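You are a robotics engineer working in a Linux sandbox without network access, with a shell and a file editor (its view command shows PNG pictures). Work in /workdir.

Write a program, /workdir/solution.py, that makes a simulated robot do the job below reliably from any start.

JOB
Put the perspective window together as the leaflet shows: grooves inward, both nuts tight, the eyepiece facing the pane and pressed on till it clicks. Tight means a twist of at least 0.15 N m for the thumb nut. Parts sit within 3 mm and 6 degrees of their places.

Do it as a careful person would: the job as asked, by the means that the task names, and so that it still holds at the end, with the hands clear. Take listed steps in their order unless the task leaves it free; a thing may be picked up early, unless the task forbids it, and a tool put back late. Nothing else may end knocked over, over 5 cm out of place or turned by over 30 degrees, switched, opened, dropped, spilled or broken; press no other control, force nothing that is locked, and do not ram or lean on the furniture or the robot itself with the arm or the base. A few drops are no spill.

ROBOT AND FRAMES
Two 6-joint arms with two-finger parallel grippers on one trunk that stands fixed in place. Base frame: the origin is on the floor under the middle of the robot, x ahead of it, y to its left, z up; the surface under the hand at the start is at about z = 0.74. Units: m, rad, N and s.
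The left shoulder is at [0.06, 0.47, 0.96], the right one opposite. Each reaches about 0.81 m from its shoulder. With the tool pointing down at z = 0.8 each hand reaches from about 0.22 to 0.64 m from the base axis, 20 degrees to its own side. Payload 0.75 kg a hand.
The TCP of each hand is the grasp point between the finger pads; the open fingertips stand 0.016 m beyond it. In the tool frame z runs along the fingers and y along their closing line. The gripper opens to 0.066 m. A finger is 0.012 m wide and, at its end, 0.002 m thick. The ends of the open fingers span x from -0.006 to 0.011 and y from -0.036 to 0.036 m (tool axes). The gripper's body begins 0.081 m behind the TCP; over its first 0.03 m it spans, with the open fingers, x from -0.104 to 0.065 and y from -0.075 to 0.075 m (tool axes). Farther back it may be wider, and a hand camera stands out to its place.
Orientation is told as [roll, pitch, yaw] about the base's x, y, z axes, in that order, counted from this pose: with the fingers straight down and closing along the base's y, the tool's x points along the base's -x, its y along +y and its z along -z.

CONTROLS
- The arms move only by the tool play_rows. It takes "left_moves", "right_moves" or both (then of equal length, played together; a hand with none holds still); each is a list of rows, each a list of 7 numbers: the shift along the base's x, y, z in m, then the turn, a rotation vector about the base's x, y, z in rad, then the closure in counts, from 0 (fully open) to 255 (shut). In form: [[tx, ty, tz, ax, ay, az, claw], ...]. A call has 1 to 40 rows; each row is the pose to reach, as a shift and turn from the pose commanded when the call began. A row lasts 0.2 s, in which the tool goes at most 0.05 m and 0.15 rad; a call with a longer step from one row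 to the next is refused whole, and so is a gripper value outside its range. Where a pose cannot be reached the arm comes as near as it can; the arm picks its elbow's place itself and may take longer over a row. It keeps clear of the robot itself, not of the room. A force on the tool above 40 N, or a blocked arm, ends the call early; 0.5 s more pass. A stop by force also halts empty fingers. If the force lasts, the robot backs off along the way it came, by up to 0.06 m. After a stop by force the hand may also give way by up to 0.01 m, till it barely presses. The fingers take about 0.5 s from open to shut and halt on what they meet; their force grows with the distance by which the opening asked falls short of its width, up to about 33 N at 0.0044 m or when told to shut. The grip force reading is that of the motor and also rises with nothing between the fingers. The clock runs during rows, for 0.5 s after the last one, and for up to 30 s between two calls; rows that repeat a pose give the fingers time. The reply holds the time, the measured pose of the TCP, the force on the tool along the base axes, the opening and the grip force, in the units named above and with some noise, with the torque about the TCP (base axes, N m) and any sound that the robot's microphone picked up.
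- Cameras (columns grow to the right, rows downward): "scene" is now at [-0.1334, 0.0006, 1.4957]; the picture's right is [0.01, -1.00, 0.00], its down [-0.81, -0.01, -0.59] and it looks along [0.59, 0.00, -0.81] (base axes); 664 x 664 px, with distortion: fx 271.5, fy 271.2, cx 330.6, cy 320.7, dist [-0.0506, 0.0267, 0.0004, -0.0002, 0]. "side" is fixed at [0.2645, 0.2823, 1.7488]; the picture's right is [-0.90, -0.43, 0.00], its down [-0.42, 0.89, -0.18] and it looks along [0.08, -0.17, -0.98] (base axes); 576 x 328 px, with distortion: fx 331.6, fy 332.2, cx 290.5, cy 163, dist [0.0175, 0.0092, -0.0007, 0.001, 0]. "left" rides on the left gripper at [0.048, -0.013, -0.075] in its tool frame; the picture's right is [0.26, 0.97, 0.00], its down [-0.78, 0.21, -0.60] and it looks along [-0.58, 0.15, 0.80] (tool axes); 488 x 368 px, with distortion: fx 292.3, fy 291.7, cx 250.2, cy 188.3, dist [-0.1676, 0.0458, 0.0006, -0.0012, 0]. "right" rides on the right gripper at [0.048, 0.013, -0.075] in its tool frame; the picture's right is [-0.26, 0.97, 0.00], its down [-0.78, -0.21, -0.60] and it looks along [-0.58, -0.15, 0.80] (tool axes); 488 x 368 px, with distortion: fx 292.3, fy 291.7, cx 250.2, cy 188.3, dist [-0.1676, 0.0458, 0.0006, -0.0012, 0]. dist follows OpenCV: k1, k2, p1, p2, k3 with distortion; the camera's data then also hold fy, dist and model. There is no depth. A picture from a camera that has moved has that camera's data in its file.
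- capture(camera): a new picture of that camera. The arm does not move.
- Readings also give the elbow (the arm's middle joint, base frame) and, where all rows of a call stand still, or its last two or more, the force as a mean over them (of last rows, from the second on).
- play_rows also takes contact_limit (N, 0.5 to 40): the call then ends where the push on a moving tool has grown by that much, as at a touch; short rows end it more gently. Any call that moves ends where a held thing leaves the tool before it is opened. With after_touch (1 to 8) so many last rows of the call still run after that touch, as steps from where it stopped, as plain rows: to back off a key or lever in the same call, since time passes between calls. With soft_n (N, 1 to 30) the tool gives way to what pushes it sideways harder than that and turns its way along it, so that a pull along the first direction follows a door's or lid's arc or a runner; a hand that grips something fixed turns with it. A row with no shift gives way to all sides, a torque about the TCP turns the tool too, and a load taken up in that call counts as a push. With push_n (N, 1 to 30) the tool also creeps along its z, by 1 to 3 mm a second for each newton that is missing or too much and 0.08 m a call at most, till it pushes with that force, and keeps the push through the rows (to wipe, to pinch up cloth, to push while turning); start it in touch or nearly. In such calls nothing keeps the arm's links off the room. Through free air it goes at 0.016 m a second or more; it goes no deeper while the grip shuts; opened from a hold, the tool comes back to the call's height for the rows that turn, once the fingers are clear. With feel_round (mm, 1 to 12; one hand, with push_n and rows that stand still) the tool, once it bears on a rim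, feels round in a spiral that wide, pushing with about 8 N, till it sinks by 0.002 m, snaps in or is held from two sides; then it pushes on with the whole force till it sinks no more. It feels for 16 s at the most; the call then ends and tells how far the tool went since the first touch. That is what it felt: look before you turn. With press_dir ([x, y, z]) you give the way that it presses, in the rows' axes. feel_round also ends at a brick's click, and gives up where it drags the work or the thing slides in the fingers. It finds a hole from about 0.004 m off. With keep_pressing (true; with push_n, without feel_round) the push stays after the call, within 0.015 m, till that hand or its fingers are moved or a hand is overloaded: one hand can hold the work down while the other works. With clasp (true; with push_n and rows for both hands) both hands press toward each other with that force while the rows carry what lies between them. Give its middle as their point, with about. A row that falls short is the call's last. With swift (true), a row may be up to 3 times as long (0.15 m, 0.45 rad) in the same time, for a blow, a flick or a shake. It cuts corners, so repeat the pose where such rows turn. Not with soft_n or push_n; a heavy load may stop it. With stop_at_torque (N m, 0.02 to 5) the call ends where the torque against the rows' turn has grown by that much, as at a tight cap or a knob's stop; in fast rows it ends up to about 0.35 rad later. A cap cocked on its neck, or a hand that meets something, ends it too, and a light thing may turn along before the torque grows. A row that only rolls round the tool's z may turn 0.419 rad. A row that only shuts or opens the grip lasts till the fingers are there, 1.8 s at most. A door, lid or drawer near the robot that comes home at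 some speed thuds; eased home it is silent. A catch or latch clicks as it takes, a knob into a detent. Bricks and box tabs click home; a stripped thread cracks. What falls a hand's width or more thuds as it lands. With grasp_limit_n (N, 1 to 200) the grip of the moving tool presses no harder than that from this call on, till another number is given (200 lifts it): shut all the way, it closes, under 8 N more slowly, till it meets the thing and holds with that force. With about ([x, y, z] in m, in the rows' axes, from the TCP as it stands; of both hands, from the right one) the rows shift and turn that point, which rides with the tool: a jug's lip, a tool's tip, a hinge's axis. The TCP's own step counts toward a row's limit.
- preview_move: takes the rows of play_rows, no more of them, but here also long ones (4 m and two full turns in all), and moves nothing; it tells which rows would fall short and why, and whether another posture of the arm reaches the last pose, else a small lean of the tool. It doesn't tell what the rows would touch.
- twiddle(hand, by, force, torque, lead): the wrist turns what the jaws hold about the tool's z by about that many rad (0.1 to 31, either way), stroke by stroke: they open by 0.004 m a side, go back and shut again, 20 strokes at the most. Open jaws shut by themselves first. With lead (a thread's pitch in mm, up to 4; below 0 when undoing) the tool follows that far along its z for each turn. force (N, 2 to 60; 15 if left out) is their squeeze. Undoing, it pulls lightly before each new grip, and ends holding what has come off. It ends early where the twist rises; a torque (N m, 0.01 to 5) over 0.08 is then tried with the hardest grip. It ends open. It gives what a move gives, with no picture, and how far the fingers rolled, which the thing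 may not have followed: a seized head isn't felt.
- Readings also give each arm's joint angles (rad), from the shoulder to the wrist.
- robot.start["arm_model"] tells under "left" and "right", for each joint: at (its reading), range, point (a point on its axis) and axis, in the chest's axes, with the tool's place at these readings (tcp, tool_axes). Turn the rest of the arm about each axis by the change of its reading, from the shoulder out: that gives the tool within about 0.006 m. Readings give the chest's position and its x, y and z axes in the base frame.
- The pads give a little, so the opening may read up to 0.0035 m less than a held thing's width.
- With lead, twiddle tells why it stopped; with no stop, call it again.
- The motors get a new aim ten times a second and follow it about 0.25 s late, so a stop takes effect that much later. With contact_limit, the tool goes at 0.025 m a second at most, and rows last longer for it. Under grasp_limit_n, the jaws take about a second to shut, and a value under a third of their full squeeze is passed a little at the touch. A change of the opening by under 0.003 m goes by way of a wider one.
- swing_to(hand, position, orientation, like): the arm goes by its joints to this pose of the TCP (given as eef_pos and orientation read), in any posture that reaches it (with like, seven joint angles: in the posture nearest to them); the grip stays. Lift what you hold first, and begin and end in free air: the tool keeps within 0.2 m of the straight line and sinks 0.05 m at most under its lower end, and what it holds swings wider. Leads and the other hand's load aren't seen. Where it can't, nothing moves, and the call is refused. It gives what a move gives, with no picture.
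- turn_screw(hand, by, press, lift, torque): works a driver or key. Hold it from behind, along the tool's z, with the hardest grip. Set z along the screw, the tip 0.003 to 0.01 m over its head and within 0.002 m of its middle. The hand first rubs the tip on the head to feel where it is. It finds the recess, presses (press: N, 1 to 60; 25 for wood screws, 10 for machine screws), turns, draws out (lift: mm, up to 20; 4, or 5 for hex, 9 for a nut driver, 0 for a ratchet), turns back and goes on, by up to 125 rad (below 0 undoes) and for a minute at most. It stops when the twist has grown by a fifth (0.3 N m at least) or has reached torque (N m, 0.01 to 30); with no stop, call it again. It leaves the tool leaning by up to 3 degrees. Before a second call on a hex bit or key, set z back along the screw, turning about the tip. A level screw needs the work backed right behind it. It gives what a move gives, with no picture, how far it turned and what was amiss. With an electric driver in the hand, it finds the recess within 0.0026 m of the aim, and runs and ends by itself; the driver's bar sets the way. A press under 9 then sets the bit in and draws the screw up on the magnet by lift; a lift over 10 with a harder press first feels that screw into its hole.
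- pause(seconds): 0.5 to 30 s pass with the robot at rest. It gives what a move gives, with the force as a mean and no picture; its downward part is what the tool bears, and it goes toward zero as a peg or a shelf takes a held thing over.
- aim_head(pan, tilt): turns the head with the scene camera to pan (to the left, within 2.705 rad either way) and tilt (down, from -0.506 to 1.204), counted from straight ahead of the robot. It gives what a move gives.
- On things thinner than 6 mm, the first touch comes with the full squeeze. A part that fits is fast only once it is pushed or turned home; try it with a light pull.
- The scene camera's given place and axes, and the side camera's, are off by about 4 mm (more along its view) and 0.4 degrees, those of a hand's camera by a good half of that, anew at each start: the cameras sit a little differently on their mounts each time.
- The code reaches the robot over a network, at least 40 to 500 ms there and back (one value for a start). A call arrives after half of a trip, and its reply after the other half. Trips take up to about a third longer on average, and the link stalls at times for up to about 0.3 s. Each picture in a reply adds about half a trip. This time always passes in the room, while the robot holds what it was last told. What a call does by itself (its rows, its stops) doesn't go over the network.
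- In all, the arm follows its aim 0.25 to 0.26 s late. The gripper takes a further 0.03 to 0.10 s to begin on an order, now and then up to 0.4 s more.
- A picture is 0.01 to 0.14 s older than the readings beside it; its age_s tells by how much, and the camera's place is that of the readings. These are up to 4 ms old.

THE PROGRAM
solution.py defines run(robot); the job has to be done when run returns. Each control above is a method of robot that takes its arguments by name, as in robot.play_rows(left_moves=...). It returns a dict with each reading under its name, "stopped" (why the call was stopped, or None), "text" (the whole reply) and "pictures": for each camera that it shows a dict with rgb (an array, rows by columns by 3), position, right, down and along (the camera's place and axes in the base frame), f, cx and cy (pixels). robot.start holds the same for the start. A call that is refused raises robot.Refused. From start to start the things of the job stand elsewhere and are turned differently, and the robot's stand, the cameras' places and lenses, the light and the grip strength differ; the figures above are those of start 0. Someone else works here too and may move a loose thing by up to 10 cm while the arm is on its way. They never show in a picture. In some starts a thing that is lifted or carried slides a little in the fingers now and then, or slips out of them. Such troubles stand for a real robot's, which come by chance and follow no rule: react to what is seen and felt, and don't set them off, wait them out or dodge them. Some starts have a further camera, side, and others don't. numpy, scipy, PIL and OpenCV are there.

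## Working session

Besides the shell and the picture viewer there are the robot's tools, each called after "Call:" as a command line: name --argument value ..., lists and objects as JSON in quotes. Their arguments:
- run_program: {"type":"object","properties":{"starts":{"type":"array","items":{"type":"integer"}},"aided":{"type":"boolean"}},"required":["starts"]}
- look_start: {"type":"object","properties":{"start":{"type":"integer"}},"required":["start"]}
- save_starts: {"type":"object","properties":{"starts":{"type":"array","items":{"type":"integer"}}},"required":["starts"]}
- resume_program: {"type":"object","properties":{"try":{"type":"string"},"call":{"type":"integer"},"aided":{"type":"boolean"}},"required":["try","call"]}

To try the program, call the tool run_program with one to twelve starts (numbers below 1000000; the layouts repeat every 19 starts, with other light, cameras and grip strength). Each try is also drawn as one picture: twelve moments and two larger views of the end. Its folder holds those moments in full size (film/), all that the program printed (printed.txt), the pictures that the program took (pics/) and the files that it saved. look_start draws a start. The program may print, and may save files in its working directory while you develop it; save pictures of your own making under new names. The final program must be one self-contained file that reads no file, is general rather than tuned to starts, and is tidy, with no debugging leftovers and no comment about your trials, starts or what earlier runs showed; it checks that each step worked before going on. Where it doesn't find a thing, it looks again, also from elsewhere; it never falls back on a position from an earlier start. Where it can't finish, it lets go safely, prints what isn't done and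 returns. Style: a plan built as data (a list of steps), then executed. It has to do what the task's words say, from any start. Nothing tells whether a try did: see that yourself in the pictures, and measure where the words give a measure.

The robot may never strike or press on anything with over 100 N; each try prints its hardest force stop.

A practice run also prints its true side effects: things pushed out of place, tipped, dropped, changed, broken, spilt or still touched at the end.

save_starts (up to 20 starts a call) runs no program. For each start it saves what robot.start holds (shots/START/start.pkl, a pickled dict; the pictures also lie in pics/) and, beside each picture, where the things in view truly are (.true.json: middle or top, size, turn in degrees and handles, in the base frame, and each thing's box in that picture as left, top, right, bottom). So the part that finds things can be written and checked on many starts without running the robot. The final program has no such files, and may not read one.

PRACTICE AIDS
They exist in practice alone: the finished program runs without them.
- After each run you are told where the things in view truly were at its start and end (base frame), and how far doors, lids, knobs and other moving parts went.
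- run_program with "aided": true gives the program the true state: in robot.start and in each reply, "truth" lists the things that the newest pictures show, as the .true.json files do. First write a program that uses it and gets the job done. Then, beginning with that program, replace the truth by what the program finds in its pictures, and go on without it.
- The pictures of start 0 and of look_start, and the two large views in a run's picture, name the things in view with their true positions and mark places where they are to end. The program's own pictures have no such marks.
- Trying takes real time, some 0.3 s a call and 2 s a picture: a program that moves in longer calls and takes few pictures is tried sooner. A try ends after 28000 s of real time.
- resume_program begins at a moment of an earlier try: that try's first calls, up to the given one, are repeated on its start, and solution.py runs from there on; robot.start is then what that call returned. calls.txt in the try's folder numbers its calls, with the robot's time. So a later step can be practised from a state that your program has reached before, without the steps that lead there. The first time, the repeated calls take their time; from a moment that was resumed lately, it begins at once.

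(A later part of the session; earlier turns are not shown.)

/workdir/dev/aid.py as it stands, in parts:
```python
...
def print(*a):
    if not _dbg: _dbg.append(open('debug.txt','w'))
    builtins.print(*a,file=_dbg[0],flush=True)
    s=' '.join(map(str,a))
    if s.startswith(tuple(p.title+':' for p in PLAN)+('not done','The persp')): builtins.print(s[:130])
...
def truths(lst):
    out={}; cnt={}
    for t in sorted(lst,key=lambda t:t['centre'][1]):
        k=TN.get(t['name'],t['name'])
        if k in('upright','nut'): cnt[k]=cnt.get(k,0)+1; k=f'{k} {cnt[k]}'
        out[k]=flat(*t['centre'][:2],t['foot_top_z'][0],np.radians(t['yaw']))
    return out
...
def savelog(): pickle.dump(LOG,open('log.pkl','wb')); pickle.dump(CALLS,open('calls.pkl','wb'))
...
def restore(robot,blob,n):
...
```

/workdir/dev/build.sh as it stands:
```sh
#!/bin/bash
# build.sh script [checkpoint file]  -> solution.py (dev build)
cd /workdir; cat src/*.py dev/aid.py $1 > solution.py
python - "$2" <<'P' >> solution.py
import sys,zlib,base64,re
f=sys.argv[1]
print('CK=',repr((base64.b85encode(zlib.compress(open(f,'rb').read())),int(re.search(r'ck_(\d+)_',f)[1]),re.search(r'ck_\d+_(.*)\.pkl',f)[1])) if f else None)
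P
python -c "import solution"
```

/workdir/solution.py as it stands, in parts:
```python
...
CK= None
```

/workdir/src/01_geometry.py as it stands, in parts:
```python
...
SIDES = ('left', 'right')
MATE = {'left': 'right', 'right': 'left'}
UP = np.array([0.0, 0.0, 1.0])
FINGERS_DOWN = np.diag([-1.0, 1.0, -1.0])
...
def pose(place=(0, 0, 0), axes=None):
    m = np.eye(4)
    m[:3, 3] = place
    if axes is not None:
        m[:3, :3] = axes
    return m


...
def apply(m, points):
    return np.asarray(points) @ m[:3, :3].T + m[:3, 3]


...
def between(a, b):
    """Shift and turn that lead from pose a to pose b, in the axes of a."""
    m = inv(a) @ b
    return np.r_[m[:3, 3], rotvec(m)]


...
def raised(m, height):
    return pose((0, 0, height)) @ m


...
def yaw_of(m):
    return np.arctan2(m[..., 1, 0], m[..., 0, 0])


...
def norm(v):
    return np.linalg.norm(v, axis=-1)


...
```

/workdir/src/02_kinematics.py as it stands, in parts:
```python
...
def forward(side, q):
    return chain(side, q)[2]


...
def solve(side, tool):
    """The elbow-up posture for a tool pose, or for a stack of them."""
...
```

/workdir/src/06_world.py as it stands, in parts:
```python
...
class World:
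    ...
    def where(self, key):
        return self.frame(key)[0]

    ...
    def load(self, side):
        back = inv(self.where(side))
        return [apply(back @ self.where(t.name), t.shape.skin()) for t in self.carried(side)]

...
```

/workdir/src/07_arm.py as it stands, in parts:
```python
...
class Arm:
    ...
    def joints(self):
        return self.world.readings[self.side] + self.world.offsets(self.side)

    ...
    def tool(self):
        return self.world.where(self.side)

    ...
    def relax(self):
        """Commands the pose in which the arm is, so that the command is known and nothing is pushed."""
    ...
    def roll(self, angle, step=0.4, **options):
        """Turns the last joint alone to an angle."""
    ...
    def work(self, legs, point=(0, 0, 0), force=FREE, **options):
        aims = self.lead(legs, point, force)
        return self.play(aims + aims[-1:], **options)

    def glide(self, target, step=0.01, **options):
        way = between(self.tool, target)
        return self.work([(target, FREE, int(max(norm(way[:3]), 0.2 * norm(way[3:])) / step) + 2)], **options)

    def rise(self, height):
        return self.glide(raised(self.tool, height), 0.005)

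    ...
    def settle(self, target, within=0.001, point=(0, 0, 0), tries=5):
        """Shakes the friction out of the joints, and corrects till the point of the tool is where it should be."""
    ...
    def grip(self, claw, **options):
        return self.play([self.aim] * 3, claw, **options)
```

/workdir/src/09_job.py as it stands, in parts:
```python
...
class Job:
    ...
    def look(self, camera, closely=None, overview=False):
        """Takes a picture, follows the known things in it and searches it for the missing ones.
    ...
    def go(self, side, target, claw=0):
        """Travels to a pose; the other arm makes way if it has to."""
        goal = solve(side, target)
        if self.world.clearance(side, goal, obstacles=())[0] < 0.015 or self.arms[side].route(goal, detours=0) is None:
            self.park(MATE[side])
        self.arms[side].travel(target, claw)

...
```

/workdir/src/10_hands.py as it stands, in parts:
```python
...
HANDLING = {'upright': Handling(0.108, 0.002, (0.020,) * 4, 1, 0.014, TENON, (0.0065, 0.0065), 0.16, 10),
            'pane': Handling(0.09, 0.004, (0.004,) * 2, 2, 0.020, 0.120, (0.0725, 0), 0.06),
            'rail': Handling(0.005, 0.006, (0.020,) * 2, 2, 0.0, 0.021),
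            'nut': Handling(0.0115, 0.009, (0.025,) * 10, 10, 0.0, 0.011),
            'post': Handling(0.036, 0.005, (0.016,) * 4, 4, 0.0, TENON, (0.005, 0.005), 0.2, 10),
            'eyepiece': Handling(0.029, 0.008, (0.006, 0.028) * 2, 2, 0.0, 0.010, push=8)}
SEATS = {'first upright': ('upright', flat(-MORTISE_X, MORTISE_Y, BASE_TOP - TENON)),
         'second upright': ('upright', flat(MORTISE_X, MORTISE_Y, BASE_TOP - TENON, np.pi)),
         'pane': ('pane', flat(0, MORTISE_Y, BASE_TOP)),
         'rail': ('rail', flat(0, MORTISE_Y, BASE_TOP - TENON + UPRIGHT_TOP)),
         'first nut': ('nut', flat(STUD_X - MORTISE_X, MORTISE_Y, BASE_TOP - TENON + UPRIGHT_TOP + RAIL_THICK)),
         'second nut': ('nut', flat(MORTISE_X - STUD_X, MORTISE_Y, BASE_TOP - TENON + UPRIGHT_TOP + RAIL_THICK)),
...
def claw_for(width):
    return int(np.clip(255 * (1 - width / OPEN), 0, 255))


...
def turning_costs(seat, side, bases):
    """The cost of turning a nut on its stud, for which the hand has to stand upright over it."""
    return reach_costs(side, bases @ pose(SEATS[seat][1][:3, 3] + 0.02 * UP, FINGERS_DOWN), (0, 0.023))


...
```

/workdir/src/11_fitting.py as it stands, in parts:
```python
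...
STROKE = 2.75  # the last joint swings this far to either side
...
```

```bash
cd /workdir; cat > dev/strokes.py <<'P'
import pickle,sys,numpy as np
for run in sys.argv[1:]:
    c=pickle.load(open(f'runs/{run}/calls.pkl','rb')); print('==',run)
    for i,e in enumerate(c):
        if 'stop_at_torque' in e['kw']:
            s='left' if 'left_moves' in e['kw'] else 'right'
            f=lambda j:f"{c[j]['r'][s+'_eef_pos'][2]*1000:.1f}/{c[j]['r'][s+'_width']*1000:.1f}"
            g=c[i-2]['r'][s+'_gripper_force']
            print(i,s[0],e['kw']['stop_at_torque'],'before',f(i-3),'grip',f(i-2),g,'press',f(i-1),c[i-1]['r'][s+'_force'][2],'end',f(i),e['r'][s+'_gripper_force'],f"j6 {e['rd'][s][5]:.2f}",'STOP' if e['r']['stopped'] else '','after',f(i+1),f(i+2))
P
python dev/strokes.py 036_start119 036_start120 036_start115 036_start122 036_start112
```

```text
== 036_start119
161 l 0.15 before 915.4/48.8 grip 914.7/23.8 22.8 press 910.6/22.8 12.3 end 908.3/21.5 23.1 j6 -2.44 STOP after 908.3/21.5 909.0/49.2
173 l 0.27 before 921.4/49.5 grip 921.8/25.4 22.6 press 921.5/25.4 17.9 end 913.4/21.1 22.9 j6 -1.56 STOP after 913.4/20.8 913.2/48.8
== 036_start120
136 r 0.15 before 916.4/48.8 grip 916.2/23.8 27.9 press 913.3/23.1 17.1 end 909.3/22.8 27.6 j6 1.52 STOP after 909.3/22.8 910.0/48.8
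145 r 0.27 before 916.6/48.8 grip 916.6/23.4 28.1 press 916.5/23.4 11.9 end 915.9/23.1 28.2 j6 -1.46  after 915.9/23.1 915.9/38.3
151 r 0.15 before 916.1/38.3 grip 916.1/23.1 28.0 press 915.9/23.1 12.3 end 913.6/22.8 28.0 j6 2.74  after 913.7/22.8 913.7/38.0
157 r 0.15 before 914.8/38.0 grip 914.8/23.8 28.2 press 914.6/23.8 14.9 end 911.1/22.8 28.0 j6 2.74  after 911.0/22.8 911.1/38.0
164 r 0.15 before 916.7/38.0 grip 916.8/23.8 28.0 press 915.4/23.4 10.9 end 913.6/23.1 28.0 j6 2.74  after 913.6/23.1 913.8/38.0
170 r 0.15 before 913.7/38.0 grip 913.7/23.8 27.5 press 913.6/23.8 13.9 end 912.0/23.8 28.0 j6 2.74  after 912.0/23.8 911.8/38.0
178 r 0.15 before 915.4/38.0 grip 915.5/23.4 27.9 press 915.4/23.4 11.8 end 913.0/22.8 28.0 j6 2.74  after 913.0/22.8 913.0/38.0
186 r 0.15 before 915.1/38.0 grip 915.5/23.8 27.8 press 915.4/23.8 11.4 end 913.6/23.1 28.1 j6 2.37 STOP after 913.6/23.1 913.7/48.8
195 r 0.27 before 916.6/48.8 grip 916.3/22.8 27.7 press 914.7/22.8 16.5 end 910.6/23.1 28.3 j6 -2.25 STOP after 910.6/23.1 910.6/48.8
228 l 0.15 before 914.4/49.5 grip 913.0/23.8 28.1 press 912.8/23.8 16.7 end 907.5/22.1 28.0 j6 -0.20 STOP after 907.5/22.1 907.7/48.8
236 l 0.27 before 915.0/48.8 grip 913.9/23.1 28.2 press 910.7/22.8 13.7 end 909.0/22.8 27.4 j6 -1.46  after 908.9/22.8 909.0/38.0
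244 l 0.15 before 912.7/38.0 grip 912.8/22.8 28.2 press 912.6/22.8 11.9 end 911.3/22.8 28.0 j6 2.74  after 911.3/22.8 911.4/38.0
252 l 0.15 before 913.3/38.0 grip 913.4/23.4 28.2 press 913.3/23.1 10.3 end 911.6/23.1 27.7 j6 2.74  after 911.7/23.1 911.8/38.0
259 l 0.15 before 913.6/38.0 grip 913.6/23.8 27.5 press 913.4/23.8 8.7 end 912.3/23.8 28.3 j6 2.74  after 912.4/23.8 912.3/38.0
266 l 0.15 before 913.7/38.0 grip 913.9/23.8 27.8 press 913.8/23.8 10.0 end 911.7/22.8 27.8 j6 2.74  after 911.7/22.8 911.4/38.0
273 l 0.15 before 914.5/38.0 grip 914.6/23.1 28.3 press 914.3/23.1 10.5 end 913.2/22.8 27.8 j6 2.74  after 913.3/22.8 913.4/38.0
280 l 0.15 before 914.6/38.0 grip 914.7/23.8 28.1 press 914.6/23.8 13.4 end 912.9/23.4 28.2 j6 2.74  after 913.0/23.4 913.2/38.3
287 l 0.15 before 915.3/38.3 grip 915.3/23.8 27.8 press 915.2/23.8 10.9 end 912.4/22.8 28.0 j6 -0.79 STOP after 912.5/22.8 912.6/48.8
297 l 0.27 before 915.7/48.8 grip 915.7/22.8 27.9 press 915.6/22.8 12.8 end 913.7/21.5 28.0 j6 -1.94 STOP after 913.7/21.5 913.7/49.2
== 036_start115
193 r 0.15 before 912.1/49.0 grip 912.2/23.7 24.1 press 912.0/23.7 9.5 end 910.4/23.4 24.6 j6 2.74  after 910.5/23.4 910.5/38.4
200 r 0.15 before 912.8/38.4 grip 912.8/24.0 24.0 press 912.7/24.0 11.9 end 911.4/24.0 24.0 j6 2.74  after 911.6/24.0 911.7/38.1
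207 r 0.15 before 913.2/38.1 grip 913.3/23.2 24.6 press 912.8/23.2 13.9 end 911.7/22.9 24.0 j6 2.74  after 911.8/22.9 911.7/37.9
214 r 0.15 before 913.7/37.9 grip 913.7/23.8 23.7 press 913.4/23.8 11.1 end 912.4/23.8 24.3 j6 2.74  after 912.6/23.8 912.6/37.8
220 r 0.15 before 912.7/37.8 grip 912.8/23.8 24.2 press 912.5/23.8 11.5 end 911.4/23.8 24.4 j6 2.74  after 911.3/23.8 911.4/37.9
227 r 0.15 before 914.0/37.9 grip 914.1/23.0 23.6 press 913.9/23.0 13.2 end 912.9/22.9 23.9 j6 2.75  after 913.1/22.9 913.1/37.9
233 r 0.15 before 913.2/37.9 grip 913.1/23.7 24.6 press 912.9/23.7 10.7 end 911.6/23.7 23.7 j6 2.70 STOP after 911.6/23.7 911.7/48.6
242 r 0.27 before 914.9/48.6 grip 914.7/23.7 24.1 press 913.5/23.5 16.5 end 907.9/23.5 24.0 j6 -1.45  after 908.0/23.5 908.1/38.6
249 r 0.15 before 913.4/38.6 grip 913.5/23.8 23.9 press 913.2/23.8 10.0 end 910.8/23.0 24.2 j6 -2.20 STOP after 910.9/23.0 910.9/49.0
257 r 0.27 before 914.9/49.0 grip 914.6/23.5 24.1 press 911.8/23.7 13.2 end 907.9/21.4 24.0 j6 -1.47  after 908.0/21.4 908.2/38.4
265 r 0.15 before 913.5/38.4 grip 913.5/23.4 24.2 press 913.3/23.2 10.1 end 913.1/21.9 24.4 j6 -2.08 STOP after 913.2/21.9 913.2/49.0
273 r 0.27 before 915.2/49.0 grip 914.1/23.0 24.2 press 913.8/23.0 15.8 end 907.6/23.0 24.1 j6 -2.02 STOP after 907.7/23.0 908.1/49.1
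311 l 0.15 before 913.4/49.0 grip 913.2/23.7 24.0 press 910.8/23.0 13.3 end 904.5/21.4 23.6 j6 1.08 STOP after 904.5/21.4 904.3/49.4
320 l 0.27 before 913.8/49.4 grip 913.8/23.0 23.8 press 913.8/23.0 12.8 end 913.7/22.9 23.6 j6 -1.46  after 913.5/22.9 913.6/37.9
326 l 0.15 before 914.0/37.9 grip 914.0/23.0 24.2 press 914.1/23.0 13.3 end 912.9/23.0 24.1 j6 2.74  after 912.8/23.0 913.0/38.1
332 l 0.15 before 913.0/38.1 grip 913.1/23.4 23.8 press 912.8/23.2 13.9 end 911.0/23.0 23.8 j6 2.74  after 910.8/23.0 911.2/38.1
340 l 0.15 before 914.0/38.1 grip 914.1/23.8 24.1 press 914.1/23.8 12.8 end 912.1/23.5 24.0 j6 2.74  after 912.0/23.5 911.6/38.6
348 l 0.15 before 913.0/38.6 grip 913.0/23.8 24.1 press 913.2/23.8 11.8 end 911.8/23.8 24.2 j6 2.74  after 911.7/23.8 911.7/37.8
354 l 0.15 before 911.9/37.8 grip 911.9/23.0 24.1 press 912.0/23.0 15.3 end 910.9/22.9 24.4 j6 2.74  after 910.7/22.9 910.9/37.9
361 l 0.15 before 913.3/37.9 grip 913.3/23.5 23.9 press 913.1/23.5 12.3 end 911.2/23.0 24.4 j6 2.74  after 911.0/23.0 911.1/38.1
367 l 0.15 before 912.6/38.1 grip 912.6/23.8 23.8 press 912.7/23.8 14.6 end 909.0/23.0 23.9 j6 -1.98 STOP after 909.0/22.9 909.1/49.0
375 l 0.27 before 914.4/49.0 grip 914.2/23.2 23.6 press 912.4/23.2 16.8 end 905.9/22.6 24.3 j6 -1.46  after 905.8/22.6 905.9/38.6
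383 l 0.15 before 913.3/38.6 grip 913.4/23.0 24.3 press 913.6/23.0 14.5 end 911.6/23.0 24.1 j6 -2.54 STOP after 911.6/23.0 911.6/49.1
391 l 0.27 before 914.5/49.1 grip 914.2/23.0 23.6 press 912.5/23.0 15.9 end 906.7/22.1 23.6 j6 -1.99 STOP after 906.7/22.1 906.8/49.0
== 036_start122
350 r 0.15 before 913.9/48.8 grip 914.0/23.2 26.2 press 913.8/23.2 11.9 end 911.7/23.0 26.2 j6 2.74  after 911.8/23.0 911.6/37.8
357 r 0.15 before 912.7/37.8 grip 912.8/23.6 26.6 press 912.5/23.6 10.0 end 910.0/23.0 25.4 j6 2.74  after 910.2/23.0 910.3/38.0
364 r 0.15 before 915.4/38.0 grip 915.4/23.8 26.0 press 915.3/23.8 13.2 end 913.8/23.8 26.2 j6 2.74  after 914.3/23.8 914.4/37.8
370 r 0.15 before 914.5/37.8 grip 914.4/23.9 26.0 press 914.3/23.9 10.7 end 910.9/23.0 26.4 j6 2.74  after 911.0/23.0 911.5/37.8
377 r 0.15 before 915.6/37.8 grip 915.7/23.4 26.3 press 915.4/23.2 11.4 end 913.4/23.0 26.4 j6 2.75  after 913.6/23.0 913.7/37.8
383 r 0.15 before 914.0/37.8 grip 913.8/23.6 26.2 press 913.6/23.6 11.9 end 910.9/23.0 26.1 j6 2.74  after 911.0/23.0 912.8/38.0
390 r 0.15 before 914.9/38.0 grip 915.3/23.9 25.8 press 915.1/23.9 10.0 end 911.4/23.0 26.1 j6 2.74  after 911.5/23.0 911.6/37.8
397 r 0.15 before 913.0/37.8 grip 913.0/23.8 26.4 press 912.9/23.8 9.9 end 909.9/23.2 25.6 j6 -2.11 STOP after 909.9/23.2 910.0/49.0
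407 r 0.27 before 917.1/49.0 grip 917.0/23.0 25.6 press 916.8/23.0 14.0 end 914.8/21.9 25.7 j6 -2.10 STOP after 914.9/21.9 914.9/48.8
439 r 0.15 before 912.8/48.8 grip 912.9/23.9 25.9 press 912.9/23.9 9.5 end 911.5/23.8 26.1 j6 2.74  after 911.6/23.8 911.7/37.8
446 r 0.15 before 914.8/37.8 grip 914.8/23.6 26.5 press 914.7/23.4 12.0 end 911.6/23.0 26.3 j6 2.74  after 911.7/23.0 911.8/37.8
453 r 0.15 before 914.4/37.8 grip 914.6/23.8 26.0 press 914.4/23.8 11.3 end 913.0/23.6 25.8 j6 2.74  after 913.0/23.6 913.0/37.4
459 r 0.15 before 913.0/37.4 grip 913.1/23.9 26.0 press 913.0/23.9 13.0 end 911.1/23.9 26.4 j6 2.75  after 911.1/23.9 911.0/37.8
466 r 0.15 before 914.4/37.8 grip 914.5/23.6 26.2 press 914.1/23.6 11.0 end 911.6/23.0 25.5 j6 2.74  after 911.8/23.0 911.4/37.8
473 r 0.15 before 913.9/37.8 grip 913.9/23.8 25.6 press 913.8/23.8 9.9 end 911.2/23.0 25.3 j6 2.75  after 911.2/23.0 911.3/38.0
480 r 0.15 before 914.1/38.0 grip 914.2/23.8 25.5 press 914.0/23.8 9.6 end 910.4/23.4 25.7 j6 2.74  after 910.4/23.4 910.5/38.4
487 r 0.15 before 914.0/38.4 grip 914.1/23.2 25.9 press 914.2/23.2 14.6 end 912.7/21.9 26.6 j6 -1.78 STOP after 912.7/21.9 912.9/48.8
513 r 0.15 before 915.4/48.8 grip 915.3/23.9 26.0 press 915.3/23.9 11.8 end 911.9/23.2 26.2 j6 -2.30 STOP after 911.9/23.2 911.9/49.0
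524 r 0.27 before 915.7/49.0 grip 915.6/23.9 25.9 press 915.5/23.9 13.3 end 912.7/21.9 26.2 j6 -1.79 STOP after 912.7/21.9 912.8/48.8
== 036_start112
191 l 0.15 before 916.0/48.8 grip 915.7/23.0 33.3 press 915.5/23.0 18.9 end 913.4/22.8 33.0 j6 2.74  after 913.6/22.8 913.8/37.7
198 l 0.15 before 913.0/37.7 grip 913.1/23.0 32.9 press 912.9/23.0 11.0 end 911.4/23.0 33.1 j6 2.74  after 911.5/23.0 911.4/38.0
205 l 0.15 before 913.6/38.0 grip 913.7/23.7 33.5 press 913.4/23.7 11.4 end 912.1/23.5 33.0 j6 2.74  after 912.2/23.5 912.2/38.4
212 l 0.15 before 913.4/38.4 grip 913.4/23.7 33.2 press 913.3/23.7 13.1 end 912.2/23.7 33.3 j6 2.74  after 912.3/23.7 912.3/37.7
219 l 0.15 before 913.3/37.7 grip 913.3/23.7 33.1 press 913.2/23.7 12.8 end 911.4/23.0 32.8 j6 2.74  after 911.5/23.0 911.5/38.0
227 l 0.15 before 914.8/38.0 grip 915.2/23.0 33.5 press 914.8/23.0 11.3 end 913.7/23.0 33.1 j6 2.74  after 913.3/23.0 913.6/38.0
233 l 0.15 before 914.3/38.0 grip 914.5/23.7 33.3 press 914.2/23.7 13.3 end 913.0/23.5 33.6 j6 2.14 STOP after 913.0/23.5 913.2/49.5
243 l 0.27 before 916.2/49.5 grip 916.2/23.7 33.2 press 916.0/23.7 13.0 end 913.1/23.0 32.5 j6 -2.19 STOP after 913.2/23.0 913.3/49.0
270 r 0.15 before 914.3/48.8 grip 914.0/22.8 33.4 press 913.9/22.8 19.8 end 912.6/22.8 33.5 j6 2.74  after 912.6/22.8 912.6/37.7
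276 r 0.15 before 912.6/37.7 grip 912.6/23.7 33.0 press 912.6/23.7 14.1 end 910.7/23.0 33.6 j6 2.75  after 910.7/23.0 910.7/38.0
283 r 0.15 before 911.7/38.0 grip 911.8/23.7 32.8 press 911.7/23.7 11.0 end 910.1/23.7 33.4 j6 2.75  after 910.1/23.7 910.1/38.6
290 r 0.15 before 911.4/38.6 grip 911.5/23.7 32.7 press 911.3/23.7 12.8 end 910.1/23.7 32.7 j6 2.74  after 910.1/23.7 910.1/37.7
298 r 0.15 before 911.4/37.7 grip 911.4/23.7 33.0 press 911.4/23.7 9.5 end 910.4/23.7 33.0 j6 2.74  after 910.4/23.7 910.4/38.6
305 r 0.15 before 911.6/38.6 grip 911.8/23.0 33.5 press 911.7/23.0 11.2 end 910.9/23.0 33.0 j6 2.75  after 910.9/23.0 910.9/38.0
312 r 0.15 before 912.9/38.0 grip 913.0/22.8 33.0 press 913.1/22.8 12.4 end 911.7/22.8 32.5 j6 1.98 STOP after 911.7/22.8 911.7/48.8
321 r 0.27 before 914.0/48.8 grip 913.8/23.7 33.5 press 913.7/23.7 14.8 end 908.0/22.8 33.1 j6 -2.02 STOP after 908.0/22.8 908.1/48.8
```

```bash
cd /workdir; python - <<'P'
import pickle,numpy as np
np.set_printoptions(precision=3,suppress=True,linewidth=200)
c=pickle.load(open('runs/036_start119/calls.pkl','rb'))
for i in range(155,176):
    e=c[i]; r=e['r']; s='left'
    print(i,r['t'],e['c'],[k for k in e['kw']],len(e['kw'].get('left_moves',[])),np.array(r[s+'_eef_pos'])*1000,r[s+'_orientation'],r[s+'_width'],r[s+'_force'],r[s+'_torque'],r['stopped'],r.get('heard'))
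P
ls runs/036_start119 runs/036_start119/film; grep -a -n "^\*\*" runs/036_start119/debug.txt | cut -c1-170; python dev/see.py 036_start119 | sed -n '60,85p' | cut -c1-200
```

```text
155 630.6 play_rows ['left_moves'] 3 [289.2  40.9 918. ] [-0.021, -0.035, -0.639] 0.0488 [-1.6, 1.1, 3.3] [0.01, -0.05, 0.07] None None
156 633.6 play_rows ['left_moves'] 10 [288.7  41.5 955.1] [-0.022, -0.035, -0.638] 0.0488 [0.7, -2.9, -3.9] [-0.09, -0.07, 0.09] None None
157 642.0 play_rows ['left_moves'] 27 [289.2  40.7 938. ] [0.004, 0.036, 1.694] 0.0488 [1.9, -2.8, 1.5] [0.07, 0.01, -0.01] None None
158 646.5 play_rows ['left_moves'] 5 [289.7  40.3 915.4] [0.011, 0.031, 1.698] 0.0488 [1.0, -3.3, 3.2] [0.11, 0.0, 0.07] None None
159 648.2 play_rows ['left_moves', 'grasp_limit_n'] 3 [289.4  41.8 914.7] [0.014, 0.024, 1.698] 0.0238 [-3.9, 5.1, 2.3] [-0.13, -0.16, 0.11] None None
160 650.2 play_rows ['left_moves'] 5 [289.7  41.4 910.6] [0.016, 0.023, 1.7] 0.0228 [0.8, -1.9, 12.3] [0.02, 0.08, 0.02] None None
161 652.0 play_rows ['left_moves', 'stop_at_torque'] 38 [289.8  41.8 908.3] [0.012, 0.023, 1.382] 0.0215 [2.3, -3.8, 1.0] [0.09, 0.0, -0.14] stopped in row 3 (left hand): the torque grew by the amount asked; the commanded pose is now the measured one None
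162 653.2 swing_to ['hand', 'position', 'orientation', 'like'] 0 [289.9  41.7 908.3] [0.01, 0.023, 1.384] 0.0215 [-2.2, 4.0, 0.3] [-0.11, -0.12, 0.04] None None
163 654.9 play_rows ['left_moves'] 3 [285.5  39.4 909. ] [0.016, 0.026, 1.377] 0.0492 [-2.6, 2.7, -1.1] [-0.04, 0.0, 0.05] None None
164 657.9 play_rows ['left_moves'] 10 [288.7  41.1 945.8] [0.017, 0.023, 1.38] 0.0495 [0.9, -0.2, -4.9] [-0.13, -0.01, -0.05] None None
165 661.3 play_rows ['left_moves'] 12 [289.7  40.8 935. ] [0.01, 0.028, 1.7] 0.0495 [-0.8, 2.5, -1.1] [-0.09, 0.05, 0.0] None None
166 665.9 play_rows ['left_moves'] 4 [292.8  38.7 921.4] [0.004, 0.046, 1.698] 0.0495 [1.2, -5.3, 8.3] [0.11, -0.14, 0.13] None None
167 668.6 play_rows ['left_moves'] 9 [292.1  39.7 921.3] [0.002, 0.044, 1.7] 0.0495 [-0.8, 1.7, 4.8] [-0.15, -0.23, -0.04] None None
168 669.8 swing_to ['hand', 'position', 'orientation', 'like'] 0 [292.2  39.7 921.6] [0.002, 0.044, 1.7] 0.0495 [-1.9, 4.7, -1.6] [-0.06, -0.16, 0.03] None None
169 672.6 play_rows ['left_moves'] 9 [292.1  39.6 921.6] [0.002, 0.044, 1.7] 0.0495 [0.4, -0.9, 3.4] [-0.02, 0.04, 0.01] None None
170 675.5 play_rows ['left_moves'] 9 [291.7  39.6 921.4] [0.003, 0.042, 1.7] 0.0495 [0.5, -0.7, 4.7] [0.08, -0.12, -0.01] None None
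171 681.8 play_rows ['left_moves', 'grasp_limit_n'] 3 [292.2  39.2 921.8] [0.004, 0.051, 1.703] 0.0254 [2.7, -4.7, 7.9] [-0.02, 0.09, -0.03] None None
172 683.8 play_rows ['left_moves'] 5 [292.3  39.2 921.5] [0.004, 0.049, 1.703] 0.0254 [-2.8, 5.5, 17.9] [-0.23, -0.23, -0.03] None None
173 693.5 play_rows ['left_moves', 'stop_at_torque'] 28 [297.2  43.5 913.4] [-0.028, 0.019, 0.513] 0.0211 [2.0, -4.3, 3.0] [0.15, -0.06, 0.12] stopped in row 26 (left hand): the torque grew by the amount asked; the commanded pose is now the measured one None
174 694.6 swing_to ['hand', 'position', 'orientation', 'like'] 0 [297.7  43.3 913.4] [-0.031, 0.019, 0.518] 0.0208 [1.6, -3.3, 3.7] [0.11, 0.11, 0.18] None None
175 696.4 play_rows ['left_moves'] 3 [297.3  43.8 913.2] [-0.028, 0.021, 0.515] 0.0488 [0.7, -0.6, 2.1] [0.0, 0.14, -0.04] None None
runs/036_start119:
calls.pkl
calls.txt
ck_118_4.pkl
ck_14_1.pkl
ck_174_5.pkl
ck_207_6.pkl
ck_233_7.pkl
ck_270_7.pkl
ck_294_7.pkl
ck_2_0.pkl
ck_315_6.pkl
ck_378_6.pkl
ck_439_6.pkl
ck_500_6.pkl
ck_52_2.pkl
ck_86_3.pkl
debug.txt
film
film.png
log.pkl
pics
printed.txt
solution.py

runs/036_start119/film:
00_0s.png
01_54s.png
02_139s.png
03_219s.png
04_351s.png
05_532s.png
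06_734s.png
07_807s.png
08_945s.png
09_1105s.png
10_1280s.png
11_1420s.png
2:** find the parts True base [459. 129.] -16 est [-0.8 -0.5  1.8] real 82 cpu 14
11:** set the base within reach True base [386.  48.] 34 est [-0.5  1.8  4.6] real 239 cpu 34
26:** stand the first upright in the base True base [385.  48.] 34 est [-1.9  2.6  1. ] first upright [-0.3 -0.2  0. ] 0 real 366 cpu 46
41:** stand the second upright in the base True base [385.  50.] 34 est [-2.3  1.9  0.6] second upright [0.3 0.1 0. ] 0 real 490 cpu 61
60:** slide the pane down the grooves True base [385.  49.] 34 est [-3.2  2.8  0.8] pane [-1.4 -0.   0. ] -179 real 685 cpu 81
74:** lay the rail over the studs True base [385.  49.] 34 est [-3.5  3.1  2. ] rail [-1.7  1.4  0. ] 0 real 813 cpu 97
81:** start the first nut True base [385.  49.] 34 est [-3.2  3.3  1.7] first nut [-0.1 -0.7  6. ] 178 real 887 cpu 106
93:** tighten the first nut False base [386.  50.] 35 est [-3.2  3.5 -9.5] first nut [  1.5 -15.7  18. ] 108 real 989 cpu 118
96:** tighten the first nut False base [386.  50.] 35 est [-2.2  3.3 -4. ] first nut [ -7.1 -15.8  19. ] 113 real 1053 cpu 127
99:** tighten the first nut False base [386.  50.] 35 est [-3.1  2.8 -5.1] rail [-6.3 -8.2  2. ] 8 real 1108 cpu 137
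102:** start the first nut False base [386.  50.] 35 est [-3.3  3.1 -8.3] rail [-6.3 -8.2  2. ] 8 real 1258 cpu 168
105:** start the first nut False base [386.  50.] 35 est [-3.3  2.9 -8.6] rail [-6.3 -8.2  2. ] 8 real 1408 cpu 200
108:** start the first nut False base [386.  50.] 35 est [-3.3  3.1 -8.5] rail [-6.3 -8.2  2. ] 8 real 1577 cpu 235
111:** start the first nut False base [386.  50.] 35 est [-3.3  3.1 -8.4] rail [-6.3 -8.2  2. ] 8 real 1739 cpu 267
59 552.4 left base:0.77/1 rail rest:0.79/1 upright 2:0.80/1 rail:0.77/1
60 565.1 left base:0.77/0 rail rest:0.84/0 upright 1:0.69/1 upright 2:0.73/1 rail:0.70/3
61 578.4 left nut 1:0.87/0 upright holder:0.58/4
62 584.1 left nut 1:0.89/0
63 597.4 left nut 1:0.90/0
64 605.3 left base:0.70/3 pane holder:0.93/0 upright 1:0.83/4 upright 2:0.90/0 rail:0.58/1 nut 1:0.71/0
65 613.3 right base:0.80/0 pane holder:0.94/1 rail rest:0.83/1 nut 2:0.87/0 upright holder:0.96/0 upright 2:0.79/0 upright 1:0.88/1 rail:0.68/1 nut 1:0.84/1
66 622.0 left base:0.69/0 pane holder:0.92/0 upright 1:0.90/0 upright 2:0.91/0 rail:0.52/3 nut 1:0.62/0
67 622.0 right base:0.80/0 pane holder:0.94/1 rail rest:0.82/0 nut 2:0.83/0 upright holder:0.94/0 upright 2:0.79/0 upright 1:0.90/0 rail:0.62/1 nut 1:0.75/1
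68 633.6 right base:0.80/0 pane holder:0.94/0 rail rest:0.82/0 nut 2:0.84/0 upright holder:0.96/0 upright 2:0.78/0 upright 1:0.91/1 rail:0.68/1 nut 1:0.82/1
69 642.0 left base:0.95/2 upright holder:0.96/0 upright 1:0.59/1 nut 1:0.62/3 upright 2:0.47/2 rail:0.54/0
70 642.0 right base:0.81/0 pane holder:0.94/0 rail rest:0.81/0 nut 2:0.80/0 upright holder:0.93/0 upright 2:0.70/0 upright 1:0.88/0 rail:0.67/0 nut 1:0.44/1
71 661.3 left upright holder:0.95/0 base:0.92/0 upright 1:0.12/3 nut 1:0.23/30 upright 2:0.24/3 rail:0.06/0
72 661.3 right base:0.75/1 rail rest:0.84/0 pane holder:0.95/0 nut 2:0.85/0 upright holder:0.96/0 upright 2:0.30/1 upright 1:0.19/4 rail:0.23/1 nut 1:0.33/3
73 699.3 right base:0.62/0 rail rest:0.81/0 pane holder:0.95/0 nut 2:0.79/0 upright holder:0.96/0 upright 2:0.85/7 upright 1:0.25/0 rail:0.23/0 nut 1:0.29/8
74 709.2 right base:0.53/0 rail rest:0.81/0 pane holder:0.92/0 upright 1:0.13/0 upright 2:0.43/0 rail:0.24/0 nut 1:0.20/4
75 713.7 right base:0.73/0 pane holder:0.94/0 upright 1:0.17/1 upright 2:0.69/9 rail:0.29/6 nut 1:0.21/14
76 727.6 left base:0.71/1 pane holder:0.94/0 upright 1:0.05/1 upright 2:0.81/1 rail:0.20/1 nut 1:0.25/5
77 732.0 left base:0.78/0 pane holder:0.94/0 upright holder:0.87/1 upright 1:0.17/0 upright 2:0.77/1 rail:0.25/1 nut 1:0.18/6
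78 744.6 scene base:0.81/0 rail rest:0.65/0 upright holder:0.93/0 pane holder:0.93/0 nut 2:0.79/0 upright 1:0.39/1 upright 2:0.76/0 rail:0.28/2 nut 1:0.14/5
79 744.6 left upright holder:0.82/0 nut 2:0.96/0 base:0.63/0 upright 2:0.76/2 pane:0.23/5
80 752.9 left base:0.57/1 rail rest:0.73/0 pane holder:0.91/1 upright 2:0.85/2 rail:0.19/0 pane:0.11/5 upright 1:0.12/0
81 762.8 right base:0.77/0 nut 2:0.44/0 upright 1:0.19/2 upright 2:0.58/1 rail:0.23/2 pane:0.38/19 nut 1:0.34/4
82 766.8 right base:0.78/0 nut 2:0.46/1 upright 1:0.19/1 upright 2:0.54/0 rail:0.23/2 pane:0.37/20 nut 1:0.31/4
83 774.1 left base:0.93/1 upright holder:0.93/1 upright 1:0.07/0 nut 1:0.16/8 upright 2:0.41/1 rail:0.18/1
84 774.1 right base:0.77/1 nut 2:0.47/0 upright 1:0.19/1 upright 2:0.51/1 rail:0.23/3 pane:0.36/18 nut 1:0.56/18
```

```bash
cd /workdir; for r in runs/036_start1*; do echo == $r; grep -a "^\*\*" $r/debug.txt | grep -a "nut" | cut -c1-140; done
```

```text
== runs/036_start112
** start the first nut True base [341.   7.] -93 est [-2.4  1.1  4.1] first nut [ 0.4 -0.   6. ] -19 real 928 cpu 120
** tighten the first nut True base [340.   7.] -93 est [-2.3  2.   4.3] first nut [0.3 0.9 0. ] -45 real 1206 cpu 125
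** start the second nut True base [340.   7.] -93 est [-2.5  2.   4.3] second nut [0.6 0.2 6. ] 158 real 1277 cpu 135
** tighten the second nut True base [340.   7.] -93 est [-2.5  1.8  3.9] second nut [ 0.6 -0.8  0. ] 127 real 1594 cpu 140
== runs/036_start113
** start the first nut False base [389. -42.] 58 est [-2.1  3.3  0.7] rail [-1.4 -0.5  0. ] -180 real 825 cpu 113
** start the first nut True base [389. -42.] 58 est [-1.7  3.1  2.9] first nut [-0.6  0.1  6. ] -141 real 888 cpu 121
** tighten the first nut True base [389. -43.] 57 est [-1.4  3.4  9.8] first nut [ 0.2 -0.2  0. ] -176 real 1189 cpu 126
** start the second nut True base [389. -43.] 57 est [-1.6  3.5  9.2] second nut [-0.8  0.4  6. ] 38 real 1260 cpu 138
** tighten the second nut True base [389. -43.] 57 est [-1.5  3.7  9.3] second nut [-1.3  1.3  0. ] 14 real 1589 cpu 143
== runs/036_start114
** start the first nut True base [394.  47.] 77 est [ -1.6  -1.6 -15. ] first nut [1.  0.7 6. ] 35 real 1128 cpu 181
** tighten the first nut True base [394.  47.] 77 est [ -1.9  -1.2 -16.4] first nut [1.  0.7 0. ] 7 real 1426 cpu 190
** start the second nut True base [394.  47.] 77 est [ -2.1  -1.4 -15.7] second nut [0.2 0.1 6. ] 107 real 1500 cpu 200
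** tighten the second nut True base [394.  48.] 77 est [ -2.7  -1.4 -20.9] second nut [0.2 0.1 0. ] 79 real 1822 cpu 205
== runs/036_start115
** start the first nut True base [351. -12.] 84 est [ -6.5   0.6 -16. ] first nut [0.5 0.1 6. ] 34 real 1031 cpu 129
** tighten the first nut True base [362. -25.] 74 est [-6.4 -0.8 -8.6] first nut [-0. -1.  0.] -74 real 1473 cpu 139
** start the second nut False base [362. -25.] 74 est [-6.4 -0.9 -8.6] first nut [-0. -1.  0.] -74 real 1487 cpu 141
** start the second nut True base [362. -25.] 74 est [-5.9 -2.1 -8.5] second nut [-0.3  0.6  6. ] 18 real 1609 cpu 159
** tighten the second nut True base [350. -28.] 67 est [-5.8 -2.3 -6.7] second nut [0.2 0.8 0. ] -42 real 2025 cpu 167
== runs/036_start116
** start the first nut False base [420.  60.] 93 est [ -1.8  -2.9 -11.7] rail [-0.5 -0.9  0. ] -1 real 861 cpu 104
** start the first nut True base [420.  60.] 93 est [ -2.2  -3.1 -13.8] first nut [0.4 0.2 6. ] 174 real 952 cpu 117
** tighten the first nut True base [420.  60.] 92 est [ -3.2  -5.  -22.1] first nut [-0.4 -0.2  0. ] 146 real 1238 cpu 123
** start the second nut True base [420.  60.] 92 est [-2.6 -3.5  2. ] second nut [-0.3  0.3  6. ] 56 real 1310 cpu 132
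** tighten the second nut True base [420.  60.] 92 est [-2.5 -3.3  1.9] second nut [-0.3  0.3  0. ] 26 real 1653 cpu 137
== runs/036_start117
** start the first nut True base [428.  52.] 90 est [ 0.8  7.2 11. ] first nut [0. 0. 6.] -90 real 1243 cpu 153
** tighten the first nut True base [430.  51.] 89 est [-0.6  7.  -1.6] first nut [0.1 0.6 0. ] -121 real 1563 cpu 159
** start the second nut True base [429.  51.] 89 est [0.1 6.4 9.3] second nut [0.2 0.4 6. ] -176 real 1637 cpu 169
** tighten the second nut True base [429.  51.] 89 est [-0.1  6.3  7.2] second nut [0.2 0.4 0. ] 155 real 1926 cpu 173
== runs/036_start119
** start the first nut True base [385.  49.] 34 est [-3.2  3.3  1.7] first nut [-0.1 -0.7  6. ] 178 real 887 cpu 106
** tighten the first nut False base [386.  50.] 35 est [-3.2  3.5 -9.5] first nut [  1.5 -15.7  18. ] 108 real 989 cpu 118
** tighten the first nut False base [386.  50.] 35 est [-2.2  3.3 -4. ] first nut [ -7.1 -15.8  19. ] 113 real 1053 cpu 127
** tighten the first nut False base [386.  50.] 35 est [-3.1  2.8 -5.1] rail [-6.3 -8.2  2. ] 8 real 1108 cpu 137
** start the first nut False base [386.  50.] 35 est [-3.3  3.1 -8.3] rail [-6.3 -8.2  2. ] 8 real 1258 cpu 168
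** start the first nut False base [386.  50.] 35 est [-3.3  2.9 -8.6] rail [-6.3 -8.2  2. ] 8 real 1408 cpu 200
** start the first nut False base [386.  50.] 35 est [-3.3  3.1 -8.5] rail [-6.3 -8.2  2. ] 8 real 1577 cpu 235
** start the first nut False base [386.  50.] 35 est [-3.3  3.1 -8.4] rail [-6.3 -8.2  2. ] 8 real 1739 cpu 267
== runs/036_start120
** start the first nut True base [401.  -8.] 93 est [ 0.7 -1.5  8. ] first nut [0.4 0.2 6. ] -5 real 777 cpu 112
** tighten the first nut True base [401.  -8.] 93 est [ 1.3 -1.9  9.3] first nut [0.4 0.2 0. ] -33 real 1069 cpu 118
** start the second nut False base [401.  -8.] 93 est [ 1.5 -1.7  8.6] first nut [0.4 0.2 0. ] -33 real 1086 cpu 121
** start the second nut True base [401.  -8.] 93 est [ 1.6 -2.3  7.9] second nut [ 0.6 -0.1  6. ] -44 real 1178 cpu 137
** tighten the second nut True base [401.  -8.] 93 est [ 1.5 -2.2  6.5] second nut [ 0.6 -0.1  0. ] -76 real 1532 cpu 143
== runs/036_start122
** start the first nut True base [396.  -8.] 150 est [ 3.4  0.8 -4.8] first nut [0.4 0.1 6. ] 46 real 1582 cpu 197
** tighten the first nut True base [396.  -9.] 150 est [  3.9   0.5 -13.9] first nut [0.8 1.5 0. ] 17 real 1916 cpu 203
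** start the second nut True base [396.  -9.] 150 est [ 4.   0.7 -8.8] second nut [ 1.  -0.6  6. ] -127 real 1985 cpu 214
** tighten the second nut False base [394. -21.] 143 est [ 5.2 -8.4 86.2] second nut [-0.1  0.2  0. ] -155 real 2241 cpu 217
** tighten the second nut True base [394. -22.] 143 est [  2.5   1.4 -11.9] second nut [ 0.5 -0.6  0. ] -158 real 2379 cpu 236
== runs/036_start125
** start the first nut True base [346.  -1.] -175 est [  2.2   2.3 -13.6] first nut [ 0.9 -0.   6. ] 145 real 940 cpu 117
** tighten the first nut True base [346.  -1.] -175 est [  2.8   1.3 -17.1] first nut [1. 1. 0.] 117 real 1224 cpu 124
** start the second nut True base [346.  -1.] -175 est [  2.5   1.7 -15. ] second nut [ 1.4 -0.8  6. ] 154 real 1324 cpu 136
** tighten the second nut True base [346.  -1.] -176 est [2.7 2.1 2.1] second nut [-0.4  0.6  0. ] 126 real 1692 cpu 144
== runs/036_start127
** start the first nut True base [372.   2.] -91 est [-2.2 -0.7 -1.8] first nut [0.1 0.6 6. ] 1 real 916 cpu 117
** tighten the first nut True base [372.   2.] -91 est [-2.2 -1.  -3.1] first nut [0.1 0.6 0. ] -31 real 1190 cpu 122
** start the second nut False base [372.   2.] -91 est [-2.2 -1.1 -2.9] first nut [0.1 0.6 0. ] -31 real 1211 cpu 126
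** start the second nut True base [372.   2.] -91 est [-2.  -0.5 -6.4] second nut [ 0.2 -0.6  6. ] 9 real 1313 cpu 145
** tighten the second nut True base [372.   2.] -91 est [-2.  -1.5 -2.6] second nut [ 0.2 -1.6  0. ] -19 real 1676 cpu 150
== runs/036_start128
** start the first nut True base [342. -15.] 90 est [-1.8  3.8 -2.8] first nut [0. 0. 6.] 107 real 812 cpu 112
** tighten the first nut True base [342. -15.] 90 est [-2.5  3.1 -6.5] first nut [-1.  0.  0.] 82 real 1099 cpu 118
** start the second nut True base [342. -15.] 90 est [-2.9  3.2 -5.6] second nut [0. 0. 6.] 18 real 1159 cpu 127
** tighten the second nut True base [342. -15.] 90 est [-3.   3.3 -3.5] second nut [0. 0. 0.] -10 real 1475 cpu 132
** stand the post in the base False base [342. -15.] 90 est [-3.   3.2 -3.9] second nut [0. 0. 0.] -10 real 1500 cpu 137
** stand the post in the base False base [342. -15.] 90 est [-2.   3.5 -5.9] second nut [0. 0. 0.] -10 real 1574 cpu 155
** stand the post in the base False base [342. -15.] 90 est [-1.8  3.4 -5.2] second nut [0. 0. 0.] -10 real 1652 cpu 174
** stand the post in the base False base [342. -15.] 90 est [-1.7  3.  -5.7] second nut [0. 0. 0.] -10 real 1724 cpu 189
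```

```bash
cd /workdir; ls runs/036_start115/ck*; cat > dev/x16.py <<'P'
def run(robot):
  try:
    job=restore(robot,*CK[:2]); world=job.world; seat='first nut'
    name, place = job.fitted[seat], SEATS[seat][1]
    side = min(SIDES, key=lambda side: turning_costs(seat, side, world.where('base')))
    arm, gape = job.arms[side], claw_for(HANDLING['nut'].gape)
    def tru():
        t=truths(job.robot.capture(camera='scene')['truth']); k='nut'
        c=[between(t['base']@place,v) for n,v in t.items() if n.rstrip(' 12')==k]
        d=min(c,key=lambda d:norm(d[:3])); return f"base {t['base'][:2,3]*1000} {np.degrees(yaw_of(t['base'])):.0f} nut {d[:3]*1000} {np.degrees(d[5]):.0f}"
    high=[0.006]
    def wound_back():
        q = solve(side, pose(apply(world.where('base') @ place, (0.022+high[0]) * UP), FINGERS_DOWN))
        return forward(side, np.r_[q[:5], -STROKE])
    def line(tag,r=None):
        r=r or job.reply
        print(tag,'dz',(arm.tool[:3, 3] - wound_back()[:3, 3]) * 1000,'j6 %.2f'%arm.joints[5],'w',arm.width,'tq',r[side+'_torque'][2],'fz',r[side+'_force'][2],r['stopped'] and 'STOP',r.get('heard',''))
    def come_down():
        job.go(side, raised(wound_back(), 0.02), gape)
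        job.look(side); job.look(MATE[side])
        arm.glide(raised(wound_back(), 0.002))
    def take(push):
        if norm(wound_back()[:3, 3] - arm.tool[:3, 3]) > 0.002: arm.settle(wound_back(), 0.0015, tries=3)
        arm.grip(255, grasp_limit_n=200); arm.relax(); line(' grip')
        arm.work([(arm.tool, -push * UP, 4)]); line(' press')
    print(tru()); come_down()
    for k in range(6):
        take(10); line('stroke',arm.roll(STROKE,0.15,stop_at_torque=0.15)); arm.relax(); arm.grip(claw_for(0.038)); arm.roll(-STROKE); high[0]-=0.000875
    print(tru())
    take(10); line('stroke',arm.roll(STROKE-1.2,0.15,stop_at_torque=0.15)); print(tru())
    for k in range(14):
        line('inc',arm.roll(arm.aim[5]+0.1,0.04)); print('      ',tru())
    arm.relax(); arm.grip(gape); arm.rise(0.04); print(tru())
    come_down(); take(12)
    for k in range(14):
        line('inc',arm.roll(arm.aim[5]+0.1,0.04)); print('      ',tru())
    arm.relax(); arm.grip(gape); arm.rise(0.04); print(tru())
  finally: savelog()
P
ls runs/036_start115/ck_*_7.pkl
```

```text
runs/036_start115/ck_120_3.pkl
runs/036_start115/ck_153_4.pkl
runs/036_start115/ck_15_1.pkl
runs/036_start115/ck_222_5.pkl
runs/036_start115/ck_253_6.pkl
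runs/036_start115/ck_282_7.pkl
runs/036_start115/ck_2_0.pkl
runs/036_start115/ck_381_8.pkl
runs/036_start115/ck_386_8.pkl
runs/036_start115/ck_426_9.pkl
runs/036_start115/ck_525_10.pkl
runs/036_start115/ck_563_11.pkl
runs/036_start115/ck_593_12.pkl
runs/036_start115/ck_64_2.pkl
runs/036_start115/ck_282_7.pkl
```

```bash
cd /workdir; dev/build.sh dev/x16.py runs/036_start115/ck_282_7.pkl
```

```text
(no output)
```

Call:
resume_program --try "036_start115" --call 282 --aided true

```text
start 115: the program ran to its end; ended at 978 s after 126 calls; force stops 0; side effects: none; picture: runs/037_start115/film.png
truly, at the start (base frame, m): window base middle [0.484, -0.031, 0.751], turned 68.0 degrees; grooved upright middle [0.513, 0.292, 0.825], turned 174.0 degrees; grooved upright middle [0.507, 0.238, 0.825], turned 174.0 degrees; grid pane middle [0.429, -0.33, 0.805], turned -101.0 degrees; top rail middle [0.29, -0.38, 0.759], turned -74.0 degrees; sight post middle [0.543, 0.358, 0.769], turned 42.0 degrees; thumb nut middle [0.281, -0.034, 0.747], turned 148.0 degrees; thumb nut middle [0.33, 0.323, 0.747], turned 114.0 degrees; eyepiece middle [0.324, 0.14, 0.76], turned -144.0 degrees; pane holder middle [0.429, -0.33, 0.753], turned -101.0 degrees; rail rest middle [0.29, -0.38, 0.747], turned -74.0 degrees; upright holder middle [0.507, 0.238, 0.751], turned -96.0 degrees
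truly, at the end (base frame, m): window base middle [0.351, -0.012, 0.751], turned 84.0 degrees; grooved upright middle [0.295, -0.082, 0.825], turned 81.0 degrees; grooved upright middle [0.311, 0.069, 0.825], turned -96.0 degrees; grid pane middle [0.303, -0.006, 0.821], turned -96.0 degrees; top rail middle [0.303, -0.006, 0.887], turned -97.0 degrees; sight post middle [0.543, 0.358, 0.769], turned 42.0 degrees; thumb nut middle [0.294, -0.085, 0.899], turned 83.0 degrees; thumb nut middle [0.33, 0.323, 0.747], turned 114.0 degrees; eyepiece middle [0.296, 0.209, 0.76], turned 45.0 degrees; pane holder middle [0.428, -0.33, 0.753], turned -101.0 degrees; upright holder middle [0.507, 0.238, 0.751], turned -95.0 degrees; rail rest middle [0.29, -0.38, 0.747], turned -74.0 degrees
```

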